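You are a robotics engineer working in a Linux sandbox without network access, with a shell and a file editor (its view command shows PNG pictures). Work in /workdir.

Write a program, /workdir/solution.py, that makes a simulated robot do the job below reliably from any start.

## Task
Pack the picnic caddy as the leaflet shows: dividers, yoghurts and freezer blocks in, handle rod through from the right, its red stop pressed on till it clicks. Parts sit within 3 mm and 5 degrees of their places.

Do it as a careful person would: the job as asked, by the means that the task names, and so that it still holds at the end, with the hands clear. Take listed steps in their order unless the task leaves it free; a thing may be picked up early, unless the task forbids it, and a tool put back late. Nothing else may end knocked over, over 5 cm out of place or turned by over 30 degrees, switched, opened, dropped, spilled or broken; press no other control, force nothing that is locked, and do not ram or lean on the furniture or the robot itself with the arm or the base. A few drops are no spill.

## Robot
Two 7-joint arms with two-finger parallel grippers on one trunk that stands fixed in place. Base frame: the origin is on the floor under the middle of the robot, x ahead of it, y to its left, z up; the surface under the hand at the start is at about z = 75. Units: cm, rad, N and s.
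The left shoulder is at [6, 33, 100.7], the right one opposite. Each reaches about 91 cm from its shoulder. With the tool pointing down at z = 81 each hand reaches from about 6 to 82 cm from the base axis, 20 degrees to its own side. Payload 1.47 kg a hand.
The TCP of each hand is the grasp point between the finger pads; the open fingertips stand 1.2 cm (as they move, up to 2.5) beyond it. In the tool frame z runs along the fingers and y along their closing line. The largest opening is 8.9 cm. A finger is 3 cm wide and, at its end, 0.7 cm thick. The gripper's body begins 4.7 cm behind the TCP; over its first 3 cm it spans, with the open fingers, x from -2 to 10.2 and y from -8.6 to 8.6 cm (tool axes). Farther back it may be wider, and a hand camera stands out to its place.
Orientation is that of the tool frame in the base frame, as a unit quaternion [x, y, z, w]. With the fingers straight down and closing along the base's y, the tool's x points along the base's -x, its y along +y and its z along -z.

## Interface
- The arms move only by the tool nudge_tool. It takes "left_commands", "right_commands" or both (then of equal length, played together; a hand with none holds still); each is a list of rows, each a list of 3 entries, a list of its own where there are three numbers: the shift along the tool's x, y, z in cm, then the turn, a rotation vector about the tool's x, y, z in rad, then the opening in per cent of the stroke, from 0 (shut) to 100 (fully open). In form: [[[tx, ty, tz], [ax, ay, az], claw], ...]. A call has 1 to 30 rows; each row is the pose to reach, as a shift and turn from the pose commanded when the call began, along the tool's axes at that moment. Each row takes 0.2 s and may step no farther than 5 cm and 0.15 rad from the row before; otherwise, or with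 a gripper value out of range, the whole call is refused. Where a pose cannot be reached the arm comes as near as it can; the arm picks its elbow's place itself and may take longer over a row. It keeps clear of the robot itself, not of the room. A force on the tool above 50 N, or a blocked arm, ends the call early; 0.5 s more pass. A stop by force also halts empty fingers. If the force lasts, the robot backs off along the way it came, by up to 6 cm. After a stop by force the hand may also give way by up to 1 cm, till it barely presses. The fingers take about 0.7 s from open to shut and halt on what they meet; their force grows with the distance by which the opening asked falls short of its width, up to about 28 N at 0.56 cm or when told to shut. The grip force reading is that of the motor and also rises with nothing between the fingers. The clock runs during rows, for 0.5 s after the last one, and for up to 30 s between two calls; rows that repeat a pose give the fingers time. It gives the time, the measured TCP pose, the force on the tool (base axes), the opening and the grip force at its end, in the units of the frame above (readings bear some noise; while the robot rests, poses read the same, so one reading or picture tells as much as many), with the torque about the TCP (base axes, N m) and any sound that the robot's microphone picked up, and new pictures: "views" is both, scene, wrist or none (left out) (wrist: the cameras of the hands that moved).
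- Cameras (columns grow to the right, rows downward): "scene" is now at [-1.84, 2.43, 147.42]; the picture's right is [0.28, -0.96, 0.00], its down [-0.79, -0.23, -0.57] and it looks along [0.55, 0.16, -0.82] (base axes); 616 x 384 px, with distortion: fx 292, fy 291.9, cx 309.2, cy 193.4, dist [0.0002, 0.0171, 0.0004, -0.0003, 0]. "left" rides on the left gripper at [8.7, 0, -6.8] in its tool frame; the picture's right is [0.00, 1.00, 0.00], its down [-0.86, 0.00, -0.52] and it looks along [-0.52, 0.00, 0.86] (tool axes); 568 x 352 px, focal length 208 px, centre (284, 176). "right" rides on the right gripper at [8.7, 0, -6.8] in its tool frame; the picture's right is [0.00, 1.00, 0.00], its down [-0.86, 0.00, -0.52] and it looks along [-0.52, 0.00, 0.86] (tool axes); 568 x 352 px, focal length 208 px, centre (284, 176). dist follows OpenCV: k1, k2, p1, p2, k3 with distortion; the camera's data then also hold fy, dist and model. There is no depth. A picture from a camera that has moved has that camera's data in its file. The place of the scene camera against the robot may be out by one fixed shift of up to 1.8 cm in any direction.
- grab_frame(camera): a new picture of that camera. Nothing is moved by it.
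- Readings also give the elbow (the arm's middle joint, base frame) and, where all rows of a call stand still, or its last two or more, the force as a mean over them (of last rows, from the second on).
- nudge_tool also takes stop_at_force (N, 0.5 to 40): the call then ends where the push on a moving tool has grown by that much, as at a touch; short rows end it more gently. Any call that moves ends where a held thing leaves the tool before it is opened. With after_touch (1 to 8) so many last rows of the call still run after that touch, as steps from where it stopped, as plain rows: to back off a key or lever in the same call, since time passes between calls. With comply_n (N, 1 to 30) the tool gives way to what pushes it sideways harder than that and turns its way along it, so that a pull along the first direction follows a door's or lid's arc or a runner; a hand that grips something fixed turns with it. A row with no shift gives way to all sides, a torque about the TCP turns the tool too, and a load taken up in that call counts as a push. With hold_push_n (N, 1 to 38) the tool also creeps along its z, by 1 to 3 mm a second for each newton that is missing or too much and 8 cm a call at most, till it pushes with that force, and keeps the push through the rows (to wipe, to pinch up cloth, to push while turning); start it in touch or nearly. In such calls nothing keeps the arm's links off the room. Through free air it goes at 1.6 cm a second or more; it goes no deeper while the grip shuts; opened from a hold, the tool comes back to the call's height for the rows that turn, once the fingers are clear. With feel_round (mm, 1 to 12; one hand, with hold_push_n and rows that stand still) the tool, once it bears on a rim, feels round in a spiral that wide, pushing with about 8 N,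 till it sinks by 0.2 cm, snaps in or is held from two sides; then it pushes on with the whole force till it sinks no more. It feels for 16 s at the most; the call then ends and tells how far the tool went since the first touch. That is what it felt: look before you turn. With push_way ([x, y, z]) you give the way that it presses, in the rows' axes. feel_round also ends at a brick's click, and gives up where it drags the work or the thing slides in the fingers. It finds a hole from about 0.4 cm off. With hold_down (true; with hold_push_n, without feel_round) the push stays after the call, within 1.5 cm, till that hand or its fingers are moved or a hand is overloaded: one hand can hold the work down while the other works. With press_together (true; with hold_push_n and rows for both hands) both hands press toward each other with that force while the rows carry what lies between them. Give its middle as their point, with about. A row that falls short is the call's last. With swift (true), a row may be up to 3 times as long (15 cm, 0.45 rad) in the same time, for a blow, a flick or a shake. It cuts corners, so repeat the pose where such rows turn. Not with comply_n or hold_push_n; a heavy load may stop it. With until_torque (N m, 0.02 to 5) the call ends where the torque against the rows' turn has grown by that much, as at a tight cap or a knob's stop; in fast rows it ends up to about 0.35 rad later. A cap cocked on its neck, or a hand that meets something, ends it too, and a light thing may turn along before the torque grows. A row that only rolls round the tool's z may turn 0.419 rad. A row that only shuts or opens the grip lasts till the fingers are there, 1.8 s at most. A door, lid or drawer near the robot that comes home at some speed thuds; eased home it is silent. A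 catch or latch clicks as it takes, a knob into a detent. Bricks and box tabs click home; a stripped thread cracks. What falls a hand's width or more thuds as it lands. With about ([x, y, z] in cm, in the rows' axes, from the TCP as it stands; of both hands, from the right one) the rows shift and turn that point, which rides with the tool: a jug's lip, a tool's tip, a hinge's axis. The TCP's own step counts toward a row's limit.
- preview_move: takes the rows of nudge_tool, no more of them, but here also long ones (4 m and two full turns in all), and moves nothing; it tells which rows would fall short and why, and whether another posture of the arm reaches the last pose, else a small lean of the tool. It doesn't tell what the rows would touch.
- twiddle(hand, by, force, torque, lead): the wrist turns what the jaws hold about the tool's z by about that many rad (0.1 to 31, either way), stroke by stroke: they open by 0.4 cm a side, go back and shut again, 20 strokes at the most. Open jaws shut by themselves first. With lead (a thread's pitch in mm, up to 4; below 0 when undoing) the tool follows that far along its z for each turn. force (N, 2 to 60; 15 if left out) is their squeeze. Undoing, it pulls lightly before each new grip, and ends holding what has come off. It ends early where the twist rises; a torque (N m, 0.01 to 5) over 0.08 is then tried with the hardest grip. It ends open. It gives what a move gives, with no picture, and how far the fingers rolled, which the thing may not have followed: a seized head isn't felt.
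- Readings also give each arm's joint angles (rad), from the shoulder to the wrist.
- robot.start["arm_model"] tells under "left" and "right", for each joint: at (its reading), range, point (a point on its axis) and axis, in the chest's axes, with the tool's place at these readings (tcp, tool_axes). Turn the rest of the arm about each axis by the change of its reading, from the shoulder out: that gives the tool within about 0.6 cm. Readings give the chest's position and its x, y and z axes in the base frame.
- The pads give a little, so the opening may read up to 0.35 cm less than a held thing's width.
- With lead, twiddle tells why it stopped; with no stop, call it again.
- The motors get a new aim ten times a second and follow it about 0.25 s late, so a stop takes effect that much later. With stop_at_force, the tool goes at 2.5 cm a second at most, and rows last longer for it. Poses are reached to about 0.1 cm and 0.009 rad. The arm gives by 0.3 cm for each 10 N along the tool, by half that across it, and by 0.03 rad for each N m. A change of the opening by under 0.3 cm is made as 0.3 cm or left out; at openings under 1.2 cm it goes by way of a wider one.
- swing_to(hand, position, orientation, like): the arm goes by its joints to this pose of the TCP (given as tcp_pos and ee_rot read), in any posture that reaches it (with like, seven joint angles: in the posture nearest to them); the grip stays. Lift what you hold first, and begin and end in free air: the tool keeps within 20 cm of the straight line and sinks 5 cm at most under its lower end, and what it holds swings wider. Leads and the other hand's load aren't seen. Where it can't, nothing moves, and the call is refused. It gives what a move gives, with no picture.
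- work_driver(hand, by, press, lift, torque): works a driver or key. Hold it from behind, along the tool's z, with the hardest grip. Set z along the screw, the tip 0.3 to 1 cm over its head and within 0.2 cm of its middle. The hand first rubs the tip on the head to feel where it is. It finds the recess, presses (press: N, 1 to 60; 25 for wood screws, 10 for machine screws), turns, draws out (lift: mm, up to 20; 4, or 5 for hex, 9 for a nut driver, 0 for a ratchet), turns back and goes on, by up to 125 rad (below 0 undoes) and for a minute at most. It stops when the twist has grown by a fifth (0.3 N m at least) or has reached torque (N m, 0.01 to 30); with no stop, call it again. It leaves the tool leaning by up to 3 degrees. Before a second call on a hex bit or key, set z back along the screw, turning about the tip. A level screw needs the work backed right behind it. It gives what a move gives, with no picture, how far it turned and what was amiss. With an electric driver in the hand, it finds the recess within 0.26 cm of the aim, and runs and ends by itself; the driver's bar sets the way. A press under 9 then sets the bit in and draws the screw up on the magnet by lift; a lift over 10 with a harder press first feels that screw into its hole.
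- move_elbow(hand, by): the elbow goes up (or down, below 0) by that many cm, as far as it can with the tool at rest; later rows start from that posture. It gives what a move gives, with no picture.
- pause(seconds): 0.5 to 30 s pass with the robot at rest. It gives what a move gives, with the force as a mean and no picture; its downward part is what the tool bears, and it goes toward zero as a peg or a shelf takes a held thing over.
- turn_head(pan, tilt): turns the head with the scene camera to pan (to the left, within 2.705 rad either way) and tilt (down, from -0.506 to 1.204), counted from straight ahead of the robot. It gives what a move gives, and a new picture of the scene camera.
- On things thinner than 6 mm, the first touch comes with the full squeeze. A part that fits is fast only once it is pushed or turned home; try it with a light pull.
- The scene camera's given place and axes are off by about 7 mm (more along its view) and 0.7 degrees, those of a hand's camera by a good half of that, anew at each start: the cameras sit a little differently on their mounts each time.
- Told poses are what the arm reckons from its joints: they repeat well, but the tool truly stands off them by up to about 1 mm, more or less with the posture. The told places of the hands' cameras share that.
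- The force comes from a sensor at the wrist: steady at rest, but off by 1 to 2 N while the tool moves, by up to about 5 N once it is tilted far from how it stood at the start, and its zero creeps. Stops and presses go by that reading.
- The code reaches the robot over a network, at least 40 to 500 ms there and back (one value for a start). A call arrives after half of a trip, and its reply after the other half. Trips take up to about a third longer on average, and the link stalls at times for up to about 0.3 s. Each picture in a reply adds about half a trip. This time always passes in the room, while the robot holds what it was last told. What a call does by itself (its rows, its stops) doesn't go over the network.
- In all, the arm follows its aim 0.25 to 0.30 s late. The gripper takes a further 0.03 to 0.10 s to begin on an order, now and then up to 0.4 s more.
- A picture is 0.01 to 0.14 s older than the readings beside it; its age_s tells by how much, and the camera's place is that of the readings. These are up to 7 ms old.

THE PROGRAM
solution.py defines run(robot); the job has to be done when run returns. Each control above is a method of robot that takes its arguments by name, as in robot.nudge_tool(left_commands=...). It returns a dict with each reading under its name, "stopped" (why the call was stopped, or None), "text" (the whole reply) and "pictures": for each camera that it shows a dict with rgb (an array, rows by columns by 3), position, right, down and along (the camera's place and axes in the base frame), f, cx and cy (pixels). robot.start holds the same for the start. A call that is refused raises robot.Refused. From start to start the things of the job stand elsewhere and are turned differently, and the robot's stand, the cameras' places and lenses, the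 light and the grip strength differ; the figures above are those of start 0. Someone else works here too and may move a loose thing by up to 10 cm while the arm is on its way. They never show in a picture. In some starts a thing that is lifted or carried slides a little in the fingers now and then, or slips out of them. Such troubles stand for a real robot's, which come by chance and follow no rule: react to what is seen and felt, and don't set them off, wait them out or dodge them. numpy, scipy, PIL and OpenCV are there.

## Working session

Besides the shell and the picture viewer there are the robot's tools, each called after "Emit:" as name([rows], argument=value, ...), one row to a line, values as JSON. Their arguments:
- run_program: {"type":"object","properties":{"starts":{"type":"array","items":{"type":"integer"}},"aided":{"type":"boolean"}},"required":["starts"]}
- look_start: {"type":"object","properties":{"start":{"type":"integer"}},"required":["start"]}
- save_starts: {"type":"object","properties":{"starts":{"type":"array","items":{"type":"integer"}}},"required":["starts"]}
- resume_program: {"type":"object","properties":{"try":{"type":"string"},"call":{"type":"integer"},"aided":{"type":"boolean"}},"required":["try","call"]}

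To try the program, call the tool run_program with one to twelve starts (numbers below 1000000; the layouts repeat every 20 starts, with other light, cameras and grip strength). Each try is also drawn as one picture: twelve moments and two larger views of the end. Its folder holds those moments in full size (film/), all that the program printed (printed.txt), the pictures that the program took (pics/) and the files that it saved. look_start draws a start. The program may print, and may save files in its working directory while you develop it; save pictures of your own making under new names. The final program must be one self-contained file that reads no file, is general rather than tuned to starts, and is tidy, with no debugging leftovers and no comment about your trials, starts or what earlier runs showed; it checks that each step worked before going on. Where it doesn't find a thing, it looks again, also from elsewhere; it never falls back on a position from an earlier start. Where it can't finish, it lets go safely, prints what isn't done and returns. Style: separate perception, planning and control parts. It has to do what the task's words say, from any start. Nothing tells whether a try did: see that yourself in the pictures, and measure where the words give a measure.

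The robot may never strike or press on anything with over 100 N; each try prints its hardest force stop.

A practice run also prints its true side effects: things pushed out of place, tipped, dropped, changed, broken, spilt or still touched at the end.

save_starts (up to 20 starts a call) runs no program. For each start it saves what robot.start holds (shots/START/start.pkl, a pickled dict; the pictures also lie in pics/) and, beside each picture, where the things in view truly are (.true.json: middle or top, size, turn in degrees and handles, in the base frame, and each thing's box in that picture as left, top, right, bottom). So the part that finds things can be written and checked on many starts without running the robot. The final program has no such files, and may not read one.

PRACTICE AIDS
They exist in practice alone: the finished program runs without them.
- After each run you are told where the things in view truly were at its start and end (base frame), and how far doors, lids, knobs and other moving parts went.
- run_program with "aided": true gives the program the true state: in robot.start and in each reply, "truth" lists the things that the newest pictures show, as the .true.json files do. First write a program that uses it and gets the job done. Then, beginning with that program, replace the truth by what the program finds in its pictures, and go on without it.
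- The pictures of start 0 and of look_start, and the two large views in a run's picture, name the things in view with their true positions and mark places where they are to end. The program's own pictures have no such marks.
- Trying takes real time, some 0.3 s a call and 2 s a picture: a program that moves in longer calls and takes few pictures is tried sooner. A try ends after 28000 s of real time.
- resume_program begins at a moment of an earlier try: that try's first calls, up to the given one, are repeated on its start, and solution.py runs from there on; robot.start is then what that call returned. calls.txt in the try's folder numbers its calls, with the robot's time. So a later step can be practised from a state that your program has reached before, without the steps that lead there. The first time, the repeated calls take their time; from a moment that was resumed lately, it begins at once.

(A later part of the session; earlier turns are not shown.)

```bash
cd /workdir; cat src/d_find.py src/d_table.py
```

```text
# ======================================================================================
# Perception: finding things by their colour and shape
# ======================================================================================

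YAW_STEPS = {'tray': 3, 'caddy': 5, 'short divider': 6, 'long divider': 3, 'rod': 2.5}
ON_A_TRAY = ('freezer block', 'grape yoghurt', 'orange yoghurt', 'short divider')
UPSIDE_DOWN = turn(X, 180)
RESTING = spreads(0.6, 0.6, 0.04, 0.2, 0.2, 4)
PROPPED = spreads(0.6, 0.6, 0.6, 4, 4, 4)
LIKELY, PLAIN = 1.25, 1.9


def pixel_grid(view):
    return np.stack(np.meshgrid(*map(np.arange, view.size)), -1)


def balance_white(view):
    """Take the camera's colour cast from the bright, nearly grey pixels at the table's level."""
    spots = view.on_level(pixel_grid(view)[::3, ::3], TABLE_TOP)
    colours = view.rgb[::3, ::3][(np.abs(spots[..., :2] - [42, 15]) < [20, 50]).all(-1)].astype('f4')
    colours = colours[(colours.max(1) < 250) & (colours.min(1) > 0.8 * colours.max(1))]
    if len(colours) > 100:
        colours = colours[colours.sum(1) >= np.median(colours.sum(1))]
        view.mount.gains = np.median(colours.mean(1, keepdims=True) / colours, axis=0)


def free_range(view, kind, known):
    """For each pixel, how far it sees before a known body; 0 on the arms, and on bodies with the kind's colour."""
    ranges, eye = np.full(view.rgb.shape[:2], 500, 'f4'), view.camera[:3, 3]
    things = [(*arm, True) for arm in view.arms]
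    things += [(body.shape, body.at(view.tools), body.kind == kind) for body in known if body.kind != 'tray']
    for solids, frame, masked in things:
        own = np.full_like(ranges, 500)
        pieces = [apply(frame, corners) for corners in solids.corners]
        for reach, points in sorted(((np.linalg.norm(p - eye, axis=1).max(), p) for p in pieces), key=lambda p: -p[0]):
            if (apply(inverse(view.camera), points)[:, 2] > 0.5).all():
                cv2.fillConvexPoly(own, cv2.convexHull(view.project(points)[0].round().astype(np.int32)), reach)
        covered = own < 500
        if masked or view.likeness(kind)[covered].sum() > 0.12 * covered.sum():
            own[covered] = 0
        ranges = np.minimum(ranges, own)
    for cover in ON_A_TRAY if kind == 'tray' else ():
        ranges[view.likeness(cover) > 0.5] = 0
    return cv2.erode(ranges, np.ones((3, 3)))


class Evidence:
    """How much the views speak for a kind of thing at points in space; 0.2 where they don't see."""

    def __init__(self, kind, views, known):
        self.kind = kind
        self.layers = [(view, np.dstack([view.likeness(kind), free_range(view, kind, known)])) for view in views]

    def __call__(self, points):
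        like, seen = 0.005, 0.025
        for view, image in self.layers:
            pixels, inside = view.project(points)
            colour, free = np.moveaxis(sample(image, pixels, cv2.INTER_NEAREST), -1, 0)
            distance = np.linalg.norm(points - view.camera[:3, 3], axis=-1)
            weight = inside * (distance < free) * (30 / distance) ** 2
            like, seen = like + weight * colour, seen + weight
        return like / seen

    def score(self, frame):
        points, weights = probes(SHAPES[self.kind], frame)
        return float(self(points[None])[0] @ weights)


def attitudes(kind, fallen):
    """The ways, up to a half turn, in which a kind of thing stands or lies."""
    if kind == 'rod' or fallen:
        tipped = turn(X if 'divider' in kind else Y, 90)
        return [turn(Z, yaw) @ tipped for yaw in np.arange(0, 180, YAW_STEPS.get(kind, 12))]
    if kind == 'freezer block':
        return [turn(Z, yaw) for yaw in range(0, 90, 10)]
    return [turn(Z, yaw) for yaw in np.arange(0, 180, YAW_STEPS.get(kind, 180))]


@lru_cache(None)
def filling(shape, count):
    """Points inside a shape. They crowd toward its ends, which alone tell where it lies along its length."""
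    points = shape.low + (shape.high - shape.low) * np.random.default_rng(0).beta(0.6, 0.6, (8000, 3))
    return points[shape.depth(points) < 0][:count]


def probes(shape, frame, cell=0.4):
    """Points inside a shape at a pose, and points just beside it, with the weights that make a score of their colour."""
    inside = filling(shape, round(400 * cell ** 1.5 + 50))
    beside, random = inside.copy(), np.random.default_rng(0)
    axes = np.argsort(np.abs(frame[2, :3]))
    for index, point in enumerate(beside):
        axis, side = axes[index % 2], index % 4 // 2 * 2 - 1
        point[axis] = side * (shape.high[axis] + random.uniform(1, 3.5) * cell)
    return apply(frame, np.vstack([inside, beside])), np.repeat([1, -0.7], len(inside)) / len(inside)


def at_rest(shape, attitude):
    """The pose in which a shape that is turned so rests on the level 0."""
    return moved(attitude, -apply(attitude, np.vstack(shape.corners))[:, 2].min() * Z)


def candidates(evidence, area, count, fallen=False, floor=TABLE_TOP):
    """The likeliest poses, with their scores, at rest on a floor within an area that is given by its corners."""
    kind = evidence.kind
    shape, cell = SHAPES[kind], 0.8 if kind in ('tray', 'caddy') else 0.4
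    rim = int(np.linalg.norm(np.maximum(-shape.low, shape.high)[:2 if kind == 'tray' else 3]) / cell) + 8
    xs, ys = (np.arange(low - rim * cell, high + rim * cell, cell) for low, high in zip(*area))
    grid = np.stack(np.meshgrid(xs, ys, [floor], indexing='ij'), -1)[:, :, 0]

    @lru_cache(None)
    def level(height):
        return evidence(grid + (TRAY_FLOOR + height * cell) * Z)

    def score_map(frame):
        points, weights = probes(shape, frame, cell)
        return sum(weight * level(k)[rim + i:len(xs) - rim + i, rim + j:len(ys) - rim + j]
                   for (i, j, k), weight in zip(np.round(points / cell).astype(int), weights))

    frames = [at_rest(shape, attitude) for attitude in attitudes(kind, fallen)]
    scores = np.array([score_map(frame) for frame in frames])
    best = scores.max(0)
    peaks = np.argwhere((best >= cv2.dilate(best, np.ones((7, 7)))) & (best > max(0.15, 0.4 * best.max())))
    peaks = sorted(peaks, key=lambda peak: -best[tuple(peak)])[:count]
    return [(float(best[i, j]), moved(frames[scores[:, i, j].argmax()], grid[rim + i, rim + j])) for i, j in peaks]


def leaning(evidence, frame):
    """The score and the pose, near a given one and at any slant, that has a shape most in its colour."""
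    random, points = np.random.default_rng(0), filling(SHAPES[evidence.kind], 120) @ frame[:3, :3].T
    mean, spread = np.zeros(6), np.diag(spreads(1.2, 1.2, 1.5, 20, 20, 12) ** 2)
    for _ in range(20):
        draws = random.multivariate_normal(mean, spread, 200)
        placed = points @ Rotation.from_rotvec(-draws[:, 3:]).as_matrix() + (frame[:3, 3] + draws[:, :3])[:, None]
        scores = (evidence(placed) * (placed[..., 2] > TABLE_TOP)).mean(1) - 0.03 * (draws[:, 3:] ** 2).sum(1)
        best = draws[np.argsort(-scores)[:30]]
        mean, spread = best.mean(0), 0.6 * np.cov(best.T) + 0.4 * spread
    return float(scores.max()), pose(frame[:3, 3] + mean[:3], rotation(mean[3:]) @ frame[:3, :3])


def floor_under(frame, known):
    """The height of the tray or the table under a pose."""
    on_tray = any((np.abs(apply(inverse(body.pose), frame[:3, 3])) < body.shape.high)[:2].all()
                  for body in known if body.kind == 'tray')
    return TABLE_TOP + TRAY_FLOOR * on_tray


def overlap(body, others):
    """Whether a body takes up room that one of the others has."""
    points = apply(body.at(), filling(body.shape, 150))
    return any(np.mean(other.shape.depth(apply(inverse(other.at()), points)) < 0) > 0.06
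               for other in others if other.kind != 'tray' and not holder(other))


def variants(kind, frame):
    """Poses that the colour alone hardly tells from a given one."""
    frames = [frame]
    if kind == 'freezer block':
        frames += [frame @ turn(Z, 30), frame @ turn(Z, -30)]
    if kind == 'rod':
        frames += [moved(frame, ROD_CRADLE * Z)]
    if kind in ('rod', 'stop') or frame[2, 2] < 0.7:
        frames += [frame @ UPSIDE_DOWN for frame in frames]
    return frames


def best_fit(kind, frame, views, known, spread):
    """The body that fits the views best, of those at about a pose."""
    bodies = [Body(kind, variant) for variant in variants(kind, frame)]
    near = sorted(views, key=lambda view: -fame(view, bodies[0]))[:4]
    for body in bodies:
        fit(near, {body: spread}, known, reaches=(8, 5, 3, 2))
        if 0.4 < body.support < AMPLE_SUPPORT and ('divider' in kind or not stands(body.origin)):
            try_around(near, body, body.origin if spread is PROPPED else body.pose, known, spread, 0.0)
        if not stands(body.pose):
            fit(near, {body: PROPPED}, known)
            lowest = min(apply(body.pose, body.shape.skeleton), key=lambda point: point[2])
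            sunk = floor_under(pose(lowest), known) - lowest[2]
            if sunk > 0.2:
                body.pose = moved(body.pose, sunk * Z)
                fit(near, {body: RESTING}, known)
    return max(bodies, key=merit)


def choose(evidence, bodies, known, count, least):
    """The best of some fitted bodies that are clear of each other, and are seen at least so clearly."""
    totals = [merit(body) + evidence.score(body.pose) for body in bodies]
    found = []
    for index in np.argsort(totals)[::-1]:
        if totals[index] > least and len(found) < count and not overlap(bodies[index], known + found):
            found.append(bodies[index])
    return found


def grounded(frame, known):
    """A pose that was found at the table's level, raised onto the tray if it lies over one."""
    return moved(frame, (floor_under(frame, known) - TABLE_TOP) * Z)


def find(kind, views, area, known, count, floors):
    """Up to count further bodies of a kind that rest in the usual way within an area.

    Unless those are plain to see, bodies that lie or lean anyhow on the floors compete with them;
    floors pairs areas with their heights.
    """
    evidence = Evidence(kind, views, known)
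    bodies = [best_fit(kind, grounded(frame, known), views, known, RESTING)
              for _, frame in candidates(evidence, area, count + 2)]
    if len(choose(evidence, bodies, known, count, PLAIN)) < count:
        seeds = [seed for (area, floor), fallen in product(floors, (False, True))
                 for seed in candidates(evidence, area, count + 1, fallen, floor)]
        frames = [grounded(frame, known) for frame in best_of(seeds, count + 3)]
        frames = frames[:count + 1] + best_of([leaning(evidence, frame) for frame in frames], count + 1)
        bodies += [best_fit(kind, frame, views, known, PROPPED) for frame in frames]
    return choose(evidence, bodies, known, count, LIKELY)


def best_of(scored, count):
    return [frame for _, frame in sorted(scored, key=lambda pair: -pair[0])[:count]]


def fame(view, body):
    """How large and how whole a view would show a body."""
    frame = body.at(view.tools)
    inside = view.project(apply(frame, body.shape.skeleton))[1]
    return inside.mean() / np.linalg.norm(frame[:3, 3] - view.camera[:3, 3])


def stands(frame):
    return abs(frame[2, 2]) > 0.97


# ======================================================================================
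# Perception: the state of the table
# ======================================================================================

REACHABLE = ((22, -70), (72, 70))
HELD = spreads(0.15, 0.1, 0.15, 0.6, 1.5, 0.6)
SEATED = spreads(0.04, 0.04, 0.02, 0.2, 0.2, 0.3)


def label_score(views, frame, bodies):
    """How much the front wall of a caddy at this pose looks like the label; 0.2 where it isn't seen."""
    points = apply(frame, box(np.linspace(-3.5, 3.5, 8), (-CADDY_HALF_WIDTH - 0.1,), np.linspace(2.3, 3.8, 4)))
    total, weight = 0.2 * 0.05, 0.05
    for view in views:
        pixels, inside = view.project(points)
        toward = view.camera[:3, 3] - points
        area = np.maximum(0, unit(toward) @ -frame[:3, 1] - 0.15) * 30 ** 2 / (toward ** 2).sum(1)
        area *= inside & ~hidden(view, points, bodies)
        total += np.mean(area * sample(view.likeness('label'), pixels[None])[0])
        weight += np.mean(area)
    return total / weight


def aim_roughly(view, bodies):
    """Turn a camera on its mount till known bodies fall on their colours."""
    slides = np.stack(np.meshgrid(*[np.arange(-24, 25)] * 2), -1).reshape(-1, 1, 2)
    pixels = {body: view.project(apply(body.at(), filling(body.shape, 100)))[0] for body in bodies}
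    scores = sum(sample(view.likeness(body.kind), pixels[body] + slides).mean(1) for body in bodies)
    across, down = slides[scores.argmax(), 0] / view.focal
    view.mount.error = view.mount.error @ pose(matrix=rotation((down, -across, 0)))


def misfit(kind, frame, place):
    """How far a pose is off a part's place, in units of the 3 mm and 5 degrees that are allowed."""
    offset = inverse(place) @ frame
    angle = angle_between(offset[:3, 2], Z)
    if 'divider' in kind or kind == 'freezer block':
        angle = np.hypot(angle, wrap(yaw_of(offset), 180 if 'divider' in kind else 90))
    return float(max(np.linalg.norm(offset[:3, 3]) / 0.3, angle / 5))


def slide(body, before):
    """How far either end of a body lies from where it was with another pose."""
    ends = [body.shape.low * Z, body.shape.high * Z]
    return float(np.abs(apply(before, ends) - apply(body.pose, ends)).max())


def in_grooves(kind, frame):
    """The place of a divider that stands so near to it that it has to be in those grooves; else None."""
    return next((place for other, place in DIVIDERS
                 if other == kind and misfit(kind, frame, place) < 3 and abs(frame[2, 3] - place[2, 3]) < 0.3), None)


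def play(body):
    """How far a body may be from where it is thought to be."""
    if body.carrier in HANDS:
        return HELD
    return SEATED if body.carrier and in_grooves(body.kind, body.pose) is not None else RESTING


class Table:
    """What the pictures have shown of the two trays, the caddy and the parts."""

    def __init__(self):
        self.mounts = {hand: Mount(spreads(0.4, 0.4, 0.5, 0.6, 0.6, 0.6)) for hand in HANDS}
        self.mounts['scene'] = Mount(spreads(1.2, 1.2, 1.2, 0.8, 0.8, 0.8))
        self.trays, self.caddy, self.parts = [], None, []
        self.known, self.clues, self.failed_grips = False, [], []

    @property
    def bodies(self):
        return [*self.trays, *filter(None, [self.caddy]), *self.parts]

    @property
    def frame(self):
        """On the table midway between the trays, with x toward the right one and y to the back."""
        left, right = (tray.pose[:3, 3] for tray in self.trays)
        return flat(*(left + right)[:2] / 2, TABLE_TOP, np.degrees(np.arctan2(*(right - left)[1::-1])))

    @property
    def half_gap(self):
        return gap(*(tray.pose for tray in self.trays))[0] / 2 - SHAPES['tray'].high[0]

    def area(self, beyond, front, back):
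        """Corners of the area that reaches so far beyond the trays' inner edges, and around their middles."""
        half = self.half_gap + beyond
        corners = apply(self.frame, box((-half, half), (-front, back), (0,)))[:, :2]
        return corners.min(0), corners.max(0)

    def obstacles(self, *apart_from):
        """The resting bodies, and the room kept for the leaflet and whatever else stands at the back."""
        fixtures = [Body('backdrop', self.frame), Body('clips', self.trays[0].pose)]
        return [body for body in self.bodies if body not in apart_from and not holder(body)] + fixtures

    def of_kind(self, kind):
        return [part for part in self.parts if part.kind == kind]

    def missing(self):
        return [kind for kind, count in COUNTS.items() if len(self.of_kind(kind)) < count]

    def packed(self):
        return [part for part in self.parts if part.carrier is self.caddy]

    def held_by(self, hand):
        return next((body for body in self.bodies if body.carrier == hand), None)

    def seated(self, kind, place, limit):
        """The part of a kind that sits at a place in the caddy, within a limit of misfit."""
        return next((part for part in self.of_kind(kind)
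                     if part.carrier is self.caddy and misfit(kind, part.pose, place) < limit), None)

    def spare(self, kind):
        """The parts of a kind that are neither held nor in one of their places."""
        placed = [self.seated(kind, place, 1 if 'divider' in kind else 4) for other, place in PLACES if other == kind]
        return [part for part in self.of_kind(kind) if part not in placed and not holder(part)]

    def rest(self, part, frame):
        """Note that a body rests at a pose in the base frame; in the caddy it moves with that."""
        if part is self.caddy:
            part.pose, part.carrier = flat(*frame[:2, 3], TABLE_TOP, yaw_of(frame)), None
            return
        local = inverse(self.caddy.pose) @ frame
        reach = CADDY_HALF_LENGTH + ROD_END * (local[2, 3] > 12)
        inside = (np.abs(local[:2, 3]) < [reach, CADDY_HALF_WIDTH]).all()
        place = in_grooves(part.kind, local)
        part.pose, part.carrier = (local if place is None else place, self.caddy) if inside else (frame, None)

    def forget(self, part, tools):
        self.parts.remove(part)
        self.clues.append(part.at(tools)[:3, 3])

    def sketch(self, views):
        """Roughly place the trays, and the caddy between them."""
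        frames = [frame for _, frame in candidates(Evidence('tray', views, []), REACHABLE, 6)]
        frames = frames[:1] + [frame for frame in frames if gap(frame, frames[0])[0] > 40][:1]
        if len(frames) < 2:
            raise Trouble('the two trays were not found')
        self.trays = [Body('tray', pose(frame[:3, 3], frame @ turn(Z, 180 * (frame[1, 0] > 0))))
                      for frame in sorted(frames, key=lambda frame: -frame[1, 3])]
        self.caddy = Body('caddy', self.spot_caddy(views))

    def spot_caddy(self, views):
        others = [part for part in self.parts if part.carrier is not self.caddy]
        found = candidates(Evidence('caddy', views, others), self.area(0, 8, 17), 1)
        if not found:
            raise Trouble('the caddy was not found')
        return found[0][1]

    def calibrate(self, views, scene):
        """From views all round: find everything, and with it how each camera sits on its mount."""
        mounts = [self.mounts[hand] for hand in HANDS]
        self.parts = []
        self.sketch(views + [scene])
        fit(views, {body: RESTING for body in self.bodies}, [], mounts, (12, 8, 6, 4, 3, 2))
        for _ in range(2):
            self.add_missing(views)
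            fit(views, {body: RESTING if stands(body.pose) else PROPPED for body in [self.caddy, *self.parts]},
                self.trays, mounts, (4, 3, 2, 1.5))
        if self.caddy.support < LEAST_SUPPORT:
            raise Trouble('the caddy was not seen clearly')
        aim_roughly(scene, self.bodies)
        fit([scene], {body: SEATED for body in self.bodies}, [], [scene.mount], (5, 4, 3, 2, 2))
        self.read_label(views + [scene])
        self.known = True

    def read_label(self, views):
        """Tell the empty caddy's front from its back."""
        self.caddy.pose = max((self.caddy.pose, self.caddy.pose @ turn(Z, 180)),
                              key=lambda frame: label_score(views, frame, self.bodies))

    def add_missing(self, views, fallen=False):
        """Find parts that are missing: those that rest in the usual way, and if asked those that have fallen."""
        corners = apply(self.caddy.pose, self.caddy.shape.skeleton)[:, :2]
        floors = [(self.area(37, 13, 19), TABLE_TOP)]
        floors += [((corners.min(0), corners.max(0)), TABLE_TOP + level) for level in (5.1, 10.1)]
        for kind in self.missing():
            count = COUNTS[kind] - len(self.of_kind(kind))
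            for part in find(kind, views, self.area(37, 13, 17), self.bodies, count, floors * fallen):
                self.parts.append(part)
                self.rest(part, self.squared(part))

    def squared(self, part):
        """A part's pose with a set spin: for a standing yoghurt or block nearest to the trays', for the rod x down."""
        if part.kind == 'rod':
            return spun(part.pose, -Z)
        if part.kind not in dict(ITEMS) or not stands(part.pose):
            return part.pose
        off = yaw_of(part.pose) - yaw_of(self.trays[1].pose)
        return part.pose @ turn(Z, wrap(off, 90) - off if part.kind == 'freezer block' else -off)

    def confirm(self, views, *bodies):
        """Follow bodies that are about where they were thought to be; gives those that aren't."""
        free = {body: play(body) for body in bodies}
        if self.caddy in bodies:
            free = {**dict.fromkeys(self.packed(), SEATED), **free}
        before = {body: body.pose for body in free}
        fit(views, free, self.bodies, reaches=(4, 3, 2, 1.5))
        for body in bodies:
            boxed_in = body.carrier is self.caddy and body.kind != 'rod'
            if body.shown and body.support < AMPLE_SUPPORT and not boxed_in:
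                others = [other for other in self.bodies if other is not body]
                try_around(views, body, before[body], others, play(body), 0.1)
        astray = [body for body in bodies if body.support < LEAST_SUPPORT]
        for body in set(bodies) - set(astray):
            body.doubts = 0
        for body in free:
            if body in astray or free[body] is SEATED:
                body.pose = before[body]
        return astray

    def track(self, views, *bodies):
        astray = self.confirm(views, *bodies)
        for body in astray:
            body.doubts += 1
        if astray:
            raise Trouble(f'the {astray[0].kind} is not where it was')

    def review(self, views):
        """Check all that the views show: follow the caddy wherever it went, forget parts that are gone."""
        if self.confirm(views, self.caddy) and self.caddy.shown:
            frame = self.spot_caddy(views)
            self.caddy.pose = min((frame, frame @ turn(Z, 180)), key=lambda option: gap(option, self.caddy.pose)[1])
            self.confirm(views, self.caddy)
        for part in [part for part in self.parts if part.doubts and not part.carrier]:
            self.forget(part, None)
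        resting = [part for part in self.parts if not holder(part) and (part.doubts or play(part) is RESTING)]
        for part in self.confirm(views, *resting):
            if part.shown:
                self.forget(part, None)
```

```bash
cd /workdir; cat dev/mock.py; cat dev/lib1.py; cat dev/hooks.py | head -120
```

```text
# kinematic mock with perfect perception: checks planning, crowding, reach and clearances
exec(open('/workdir/dev/lib1.py').read())
import traceback
class Mock:
    class Refused(Exception): pass
    def __init__(s, start):
        s.start = dict(pickle.load(open(f'/workdir/shots/{start}/start.pkl', 'rb'))); s.st = s.start; s.n = 0; s.width = {}; s.worst = {}; s.step = ''
    def low(s, key, v):
        if v < s.worst.get(key, (9e9,))[0]: s.worst[key] = (round(v, 2), s.step)
    def nudge_tool(s, **kw):
        s.n += 1; st = dict(s.st); P = s.job.pilot; T = s.job.table
        for h in HANDS:
            rows = kw.get(h + '_commands')
            if not rows: continue
            assert len(rows) <= 30
            o = P.tools[h]; last = np.eye(4)
            for t, r, c in rows:
                f = pose(t, rotation(r)); d, a = gap(last, f); last = f
                assert d <= 5.001 and a <= 8.6, ('row', d, a)
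                s.low('gap', gap_between(limbs(h, o @ f, P.openings[h]), P.limbs(OTHER[h]))); s.low('-strain', -strain(h, o @ f))
                if s.check and np.linalg.norm((o @ f - P.tools[OTHER[h]])[:3, 3]) < 25: s.low('hands', separation(gripper_shape(round(P.openings[h], 1)), gripper_shape(round(P.openings[OTHER[h]], 1)), inverse(P.tools[OTHER[h]]) @ o @ f, 1.5))
                if s.check: s.low('room', clearance(gripper_shape(round(P.openings[h], 1)), o @ f, [b for b in T.obstacles() if b is not s.target and b is not s.released and not (b.kind in ('rod', 'stop') and b.carrier)]))
            f = o @ last; _, e, roll = posture(h, f); w = c / 100 * FULL_OPENING
            if w > s.width.get(h, 0): s.width[h] = 0
            st.update({h + '_tcp_pos': f[:3, 3], h + '_ee_rot': Rotation.from_matrix(f[:3, :3]).as_quat(), h + '_elbow': e, h + '_opening': max(w, s.width.get(h, 0)), h + '_joint angles': [0] * 6 + [np.radians(roll)]})
        st['stopped'] = None; s.st = st
        if len(kw) == 2 and 'left_commands' in kw and 'right_commands' in kw: s.press = getattr(s, 'press', 0) + 1; st['heard'] = 'snap' if s.press == 9 else None
        return st
    def move_elbow(s, hand, by): s.st = dict(s.st, **{hand + '_elbow': posture(hand, s.job.pilot.tools[hand])[1]}); return s.st
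Pilot.look = lambda s, *c: []
Table.confirm = lambda s, v, *b: []
Table.review = lambda s, v: None
Table.sketch = lambda s, v: None
Table.calibrate = lambda s, *v: setattr(s, 'known', True)
Table.read_label = lambda s, v: None
_close = Pilot.close_on
def close_on(s, way, out): s.robot.target = way.part; s.robot.closing = way; s.robot.grips.append(f'{way.part.kind[0]}{way.hand[0].upper()}' + (f'/{angle_between(way.grip[:3, 2], -Z):.0f}' if way.part.kind in dict(ITEMS) and way.grip[2, 2] > -.99 else '') + f'*{(inverse(s.table.frame) @ way.part.at(s.tools))[1, 3]:.0f}' * (floor_under(way.part.at(s.tools), s.table.trays) == 75)); _close(s, way, out); s.robot.closing = None
Pilot.close_on = close_on
_grip = Pilot.grip
def grip(s, hand, opening):
    if s.robot.closing: s.robot.width[hand] = width(s.robot.closing.part.kind, s.robot.closing.grip)
    return _grip(s, hand, opening)
Pilot.grip = grip
_let = Pilot.let_go
def let_go(s, part, *a): s.robot.released = part; _let(s, part, *a)
Pilot.let_go = let_go
def feel(s, hand, goal, force, step=0.15):
    short = {(4, 0.12): 1.0, (5, 0.17): 0.4, (6, 0.12): 1.4, (2.5, 0.1): 0.8}.get((force, step), 0)
    if short: goal = moved(goal, short * unit((s.tools[hand] - goal)[:3, 3]))
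    s.follow(hand, line(s.tools[hand], goal, max(step, 0.5))); return bool(short)
Pilot.feel = feel
_att = Job.attempt
def attempt(s, name, step): s.pilot.robot.step = name; return _att(s, name, step)
Job.attempt = attempt
def make(start, check=True):
    R = Mock(start); R.check = check; R.grips = []; R.target = R.closing = R.released = None; J = R.job = Job(R); T = J.table; B = true_bodies(start)
    T.trays = B[:2]; T.caddy = [b for b in B if b.kind == 'caddy'][0]; T.parts = [b for b in B[2:] if b.kind != 'caddy']
    for p in T.parts: p.pose = T.squared(p)
    return R, J, T
if __name__ == '__main__':
    for start in map(int, sys.argv[1:]):
        R, J, T = make(start); t0 = time.time()
        try: undone = J.do()
        except Exception: undone = traceback.format_exc()[-250:]
        print(start, 'calls', R.n, undone[:1] if isinstance(undone, list) else undone, *[f'{k} {v[0]:.2f} {v[1][-6:]},' for k, v in R.worst.items()], round(time.time() - t0), *R.grips, flush=True)
import glob, json, pickle, sys, time
exec(''.join(open(f).read() for f in sorted(glob.glob('/workdir/src/*.py'))))
np.set_printoptions(precision=2, suppress=True, linewidth=200)
KINDS = {'picnic caddy': 'caddy', 'short divider': 'short divider', 'long divider': 'long divider', 'freezer block': 'freezer block',
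         'grape yoghurt': 'grape yoghurt', 'orange yoghurt': 'orange yoghurt', 'handle rod': 'rod', 'red end stop': 'stop'}
def true_bodies(s):
    T = json.load(open(f'/workdir/shots/{s % 20}/pics/000_scene.true.json'))['things']
    L = [t for t in T if 'long div' in t['name']][0]; I = [t for t in T if 'sealed' in t['name'] or 'freezer' in t['name']]
    B = [Body('tray', flat(*L['centre'][:2], 75, L['yaw']) @ shift(y=-8)), Body('tray', flat(*np.mean([t['centre'][:2] for t in I], 0), 75, I[0]['yaw']))]
    for t in T:
        k = [v for n, v in KINDS.items() if n in t['name']]
        if k:
            c = list(t['centre'])
            if k[0] == 'caddy': c[2] = 75
            B.append(Body(k[0], flat(*c, t['yaw']) if k[0] != 'rod' else flat(*c, L['yaw']) @ turn(Y, 90)))
    return B
def new_mounts():
    m = {hand: Mount(spreads(0.4, 0.4, 0.5, 0.6, 0.6, 0.6)) for hand in HANDS}
    m['scene'] = Mount(spreads(1.2, 1.2, 1.2, 0.8, 0.8, 0.8)); return m
def start_views(s, mounts):
    st = pickle.load(open(f'/workdir/shots/{s}/start.pkl', 'rb'))
    class R: start = st
    a = Arms(R)
    return [View(c, st['pictures'][c], mounts[c], a.tools, a.openings, a.elbows) for c in ('scene', 'left', 'right')], a
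def load_view(f, mounts, with_error=False):
    d = pickle.load(open(f, 'rb'))
    t = d['told']
    pic = dict(rgb=cv2.imdecode(d['rgb'], 1), position=t[:3, 3], right=t[:3, 0], down=t[:3, 1], along=t[:3, 2], f=d['focal'][0], fy=d['focal'][1], cx=d['centre'][0] + .5, cy=d['centre'][1] + .5)
    if with_error: mounts[d['cam']].error = d['error']
    v = View(d['cam'], pic, mounts[d['cam']], d['tools'], d['openings'], d.get('elbows') or {h: posture(h, d['tools'][h])[1] for h in HANDS}); v.d = d
    return v
def labels(view, bodies, step=2):
    """ray cast: index of body per sampled pixel, and the hit point in the body's frame"""
    px = np.stack(np.meshgrid(np.arange(0, view.size[0], step), np.arange(0, view.size[1], step)), -1)
    rays = view.rays(px.reshape(-1, 2)); eye = view.camera[:3, 3]
    best = np.full(len(rays), 1e9); lab = np.full(len(rays), -1); hit = np.zeros((len(rays), 3))
    for i, (sol, fr) in enumerate([(b.shape, b.at(view.tools)) for b in bodies] + view.arms):
        back = inverse(fr); e = apply(back, eye); r = rays @ back[:3, :3].T
        idx = np.nonzero(sol.may_block(e, e + 200 * r))[0]
        if not len(idx): continue
        rate = (r[idx].astype('f4') @ sol.normals).reshape(len(idx), *sol.planes.shape[:2]); rate[rate == 0] = 1e-9
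        cr = -(sol.planes[..., :3] @ e + sol.planes[..., 3]) / rate
        en = np.where(rate < 0, cr, 0).max(2); lv = np.where(rate > 0, cr, 1e9).min(2)
        t = np.where(lv > en, en, 1e9).min(1); w = t < best[idx]
        best[idx[w]] = t[w]; lab[idx[w]] = i if i < len(bodies) else -2; hit[idx[w]] = e + r[idx[w]] * t[w, None]
    return lab.reshape(px.shape[:2]), hit.reshape(*px.shape[:2], 3), px
def draw(view, bodies, s=2):
    im = cv2.resize(view.rgb[..., ::-1], None, fx=s, fy=s, interpolation=cv2.INTER_CUBIC).copy()
    for b in bodies:
        t = Trace(view, b, [o for o in bodies if o is not b])
        if len(t.points):
            for p in t.place()[1]: cv2.circle(im, tuple(np.round(((p + .5) * s - .5) * 8).astype(int)), 6, (0, 255, 0), -1, cv2.LINE_AA, 3)
    return im if view.name == 'scene' else im[::-1, ::-1]
def load_table(d, mounts=None):
    T = Table()
    if mounts: T.mounts = mounts
    B = [Body(b[0], inverse(d['tools'][b[2]]) @ b[1], b[2]) if b[2] else Body(b[0], b[1]) for b in d['bodies']]
    T.trays, T.caddy, T.parts = B[:2], B[2], B[3:]
    for p in T.parts:
        if not p.carrier and not T.caddy.carrier: T.rest(p, p.pose)
    return T
def true_err(b, v):
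    T = [t for t in v.d['truth'] or [] if any(n in t['name'] and k == b.kind for n, k in KINDS.items())]
    if not T: return np.full(3, np.nan)
    p = b.at(v.tools)[:3, 3] + 7.85 * Z * (b.kind == 'caddy')
    return p - min(T, key=lambda t: np.linalg.norm(p - t['centre']))['centre']


# ---- development hooks ----
import pickle, time, traceback, json, sys
np.set_printoptions(precision=2, suppress=True, linewidth=200)
KINDS = {'picnic caddy': 'caddy', 'short divider': 'short divider', 'long divider': 'long divider', 'freezer block': 'freezer block',
         'grape yoghurt': 'grape yoghurt', 'orange yoghurt': 'orange yoghurt', 'handle rod': 'rod', 'red end stop': 'stop'}
_print = print
def note(*a):
    with open('notes.txt', 'a') as f: _print(SPY.n, round(SPY.clock), *a, file=f)
def print(*a):
    note('PRINT', *a)
    if sys.exc_info()[0] and sys.exc_info()[0] is not Trouble: note(traceback.format_exc()); _print('EXC', sys.exc_info()[0].__name__)
    if a not in SAID: _print(f'[{SPY.n}]', *[str(x)[:130] for x in a])
    SAID.add(a)
SAID = set()
class Spy:
    def __init__(s, robot): s.r = robot; s.start = robot.start; s.Refused = robot.Refused; s.n = 0; s.truth = robot.start.get('truth'); s.clock = 0
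    def __getattr__(s, name):
        def call(**kw):
            s.n += 1
            r = getattr(s.r, name)(**kw)
            if r.get('truth'): s.truth = r['truth']
            s.clock = r.get('clock', s.clock)
            if 'left_elbow' in r:
                with open('log.txt', 'a') as f: _print(s.n, name, r['clock'], {k: v for k, v in kw.items() if 'commands' not in k}, *[(h[0].upper(), len(kw.get(h + '_commands', [])), r[h + '_tcp_pos'], r[h + '_elbow'], r[h + '_joint angles'][6], r[h + '_opening'], r[h + '_wrist_force']) for h in HANDS if h + '_commands' in kw or kw.get('hand') == h], 'STOP' if r['stopped'] else '', file=f)
            for ln in r.get('text', '').splitlines():
                if not ln.startswith(('clock', 'left_', 'right_', 'chest', 'head', 'left joints', 'right joints')) and 'as much as was asked' not in ln and name not in ('grab_frame', 'move_elbow'): note('   !', name, ln[:300], '| heard:', r.get('heard'))
            return r
        return call
SPY = None
_view = Pilot.view
def view(self, camera, pictures):
    v = _view(self, camera, pictures); v.n = SPY.n; v.truth = SPY.truth
    d = dict(cam=camera, rgb=cv2.imencode('.png', v.rgb)[1], told=v.told, focal=v.focal, centre=v.centre, tools=v.tools, openings=self.openings, elbows=self.elbows, truth=SPY.truth, error=v.mount.error, gains=v.mount.gains,
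             bodies=[(b.kind, b.at(v.tools), holder(b), b.carrier is self.table.caddy) for b in self.table.bodies], clock=SPY.clock)
    pickle.dump(d, open('v%04d.pkl' % v.n, 'wb'))
    return v
Pilot.view = view
_fit = fit
def fit(views, free, *a, **k):
    tr = _fit(views, free, *a, **k)
    for v in views: v.traces = [(t.place()[1], t.linearise()[0], t.strength) for t in tr if t.view is v]
    return tr
def overlay(views):
    for v in views:
        s = 2
        im = cv2.resize(v.rgb[..., ::-1], None, fx=s, fy=s, interpolation=cv2.INTER_CUBIC).copy()
        for t in getattr(v, 'traces', []):
            for p, e, st in zip(*t):
                c = (0, 0, 0) if st < .15 else (0, 255, 0) if abs(e) < .5 else (0, 255, 255) if abs(e) < 1 else (0, 0, 255)
                cv2.circle(im, tuple(np.round(((p + .5) * s - .5) * 8).astype(int)), 6, c, -1, cv2.LINE_AA, 3)
        cv2.imwrite('o%04d.jpg' % v.n, im if v.name == 'scene' else im[::-1, ::-1], [1, 85])
def true_error(b, views):
    T = [t for v in views for t in v.truth or [] if any(n in t['name'] and k == b.kind for n, k in KINDS.items())]
    if not T: return ''
    p = b.at(views[-1].tools)[:3, 3] + 7.85 * Z * (b.kind == 'caddy')
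    t = min(T, key=lambda t: np.linalg.norm(p - t['centre']))
    return f"err{(p - t['centre']).round(2)} tilt {t['tilt']}"
_confirm = Table.confirm
def confirm(self, views, *bodies):
    before = [b.pose for b in bodies]
    out = _confirm(self, views, *bodies)
    for v in views:
        tr = [t for t in (Trace(v, b, [o for o in self.bodies if o is not b]) for b in bodies) if len(t.points) > 3]
        for t in tr: t.measure(1.5)
        v.traces = [(t.place()[1], t.linearise()[0], t.strength) for t in tr]
    overlay(views)
    note('  see', '+'.join(v.name[0] for v in views), *[f"| {b.kind}{'@' + b.carrier[0] if b.carrier in HANDS else ''} s{b.support:.2f}{'' if b.shown else '?'} d{gap(p, b.pose)[0]:.2f}/{gap(p, b.pose)[1]:.1f} {true_error(b, views)}" for p, b in zip(before, bodies)])
    return out
Table.confirm = confirm
def wrap_method(cls, name, after=None, before=None):
    f = getattr(cls, name)
    def g(self, *a, **k):
        if before: before(self, *a, **k)
        r = f(self, *a, **k)
        if after: after(self, r, *a, **k)
        return r
    setattr(cls, name, g)
wrap_method(Job, 'attempt', before=lambda s, name, step: note('STEP', name))
wrap_method(Job, 'recover', before=lambda s: note('RECOVER'))
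wrap_method(Table, 'calibrate', after=lambda s, r, views, scene: (overlay(views + [scene]), note('calibrated', s.missing(), 'caddy', s.caddy.pose[:2, 3], round(yaw_of(s.caddy.pose)), *[f'| {b.kind[:6]} {true_error(b, [scene])}' for b in s.bodies[2:]])))
wrap_method(Table, 'forget', before=lambda s, p, tools: note('FORGET', p.kind, p.at(tools)[:3, 3]))
wrap_method(Table, 'rest', after=lambda s, r, p, f: note('  rest', p.kind, 'in caddy' if p.carrier else '', p.pose[:3, 3], p.pose[:3, 2], round(p.support, 2)) if s.caddy.support and SPY.n > 40 else 0)
wrap_method(Pilot, 'close_on', after=lambda s, r, w, o: note('  grip', w.hand, w.part.kind, 'asked', round(s.asked[w.hand], 2), 'got', s.openings[w.hand], s.state[w.hand + '_grip_force']))
wrap_method(Pilot, 'feel', after=lambda s, r, hand, goal, force, step=0: note('  feel', hand, force, r, 'short', (s.tools[hand] - goal)[:3, 3], s.force(hand)))
wrap_method(Pilot, 'advance_both', after=lambda s, r, way: note('  both', round(way, 2), s.force('left'), s.force('right'), s.tools['left'][:3, 3], s.tools['right'][:3, 3], s.clicked))
def noted(fn):
    def g(table, parts, *a):
        t0 = time.time(); c, w = fn(table, parts, *a)
        note('  plan', parts[0].kind, round(c, 2), *([w.hand, w.part.at()[:3, 3], 'tool z', (w.part.at() @ w.grip)[:3, 2], 'grip', w.grip[:3, 3], 'yaw', round(lean_and_yaw(w.part.at() @ w.grip)[1]), 'open', round(w.opening, 2)] if w else []), f'{time.time() - t0:.1f}s')
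        return c, w
    return g
plan_fetch, plan_lift = noted(plan_fetch), noted(plan_lift)
_plan_handover = plan_handover
def plan_handover(*a):
    t0 = time.time(); r = _plan_handover(*a); note('  handover', round(r[0], 2), r[1][:3, 2], r[2][:3, 3], r[2][:3, 2], f'{time.time() - t0:.1f}s'); return r
_plan_turn = plan_turn
def plan_turn(table, goal, lift):
    r = _plan_turn(table, goal, lift); note('  turn', round(r[0], 2), r[1].hand, r[1].grip[:3, 3], 'to', goal[:2, 3]); return r
_run = run
def run(robot):
    global SPY
    SPY = Spy(robot)
    try: _run(SPY)
    except Exception: note(traceback.format_exc()); _print('CRASH', traceback.format_exc()[-200:])
    _print('calls', SPY.n, 'clock', round(SPY.clock))
```

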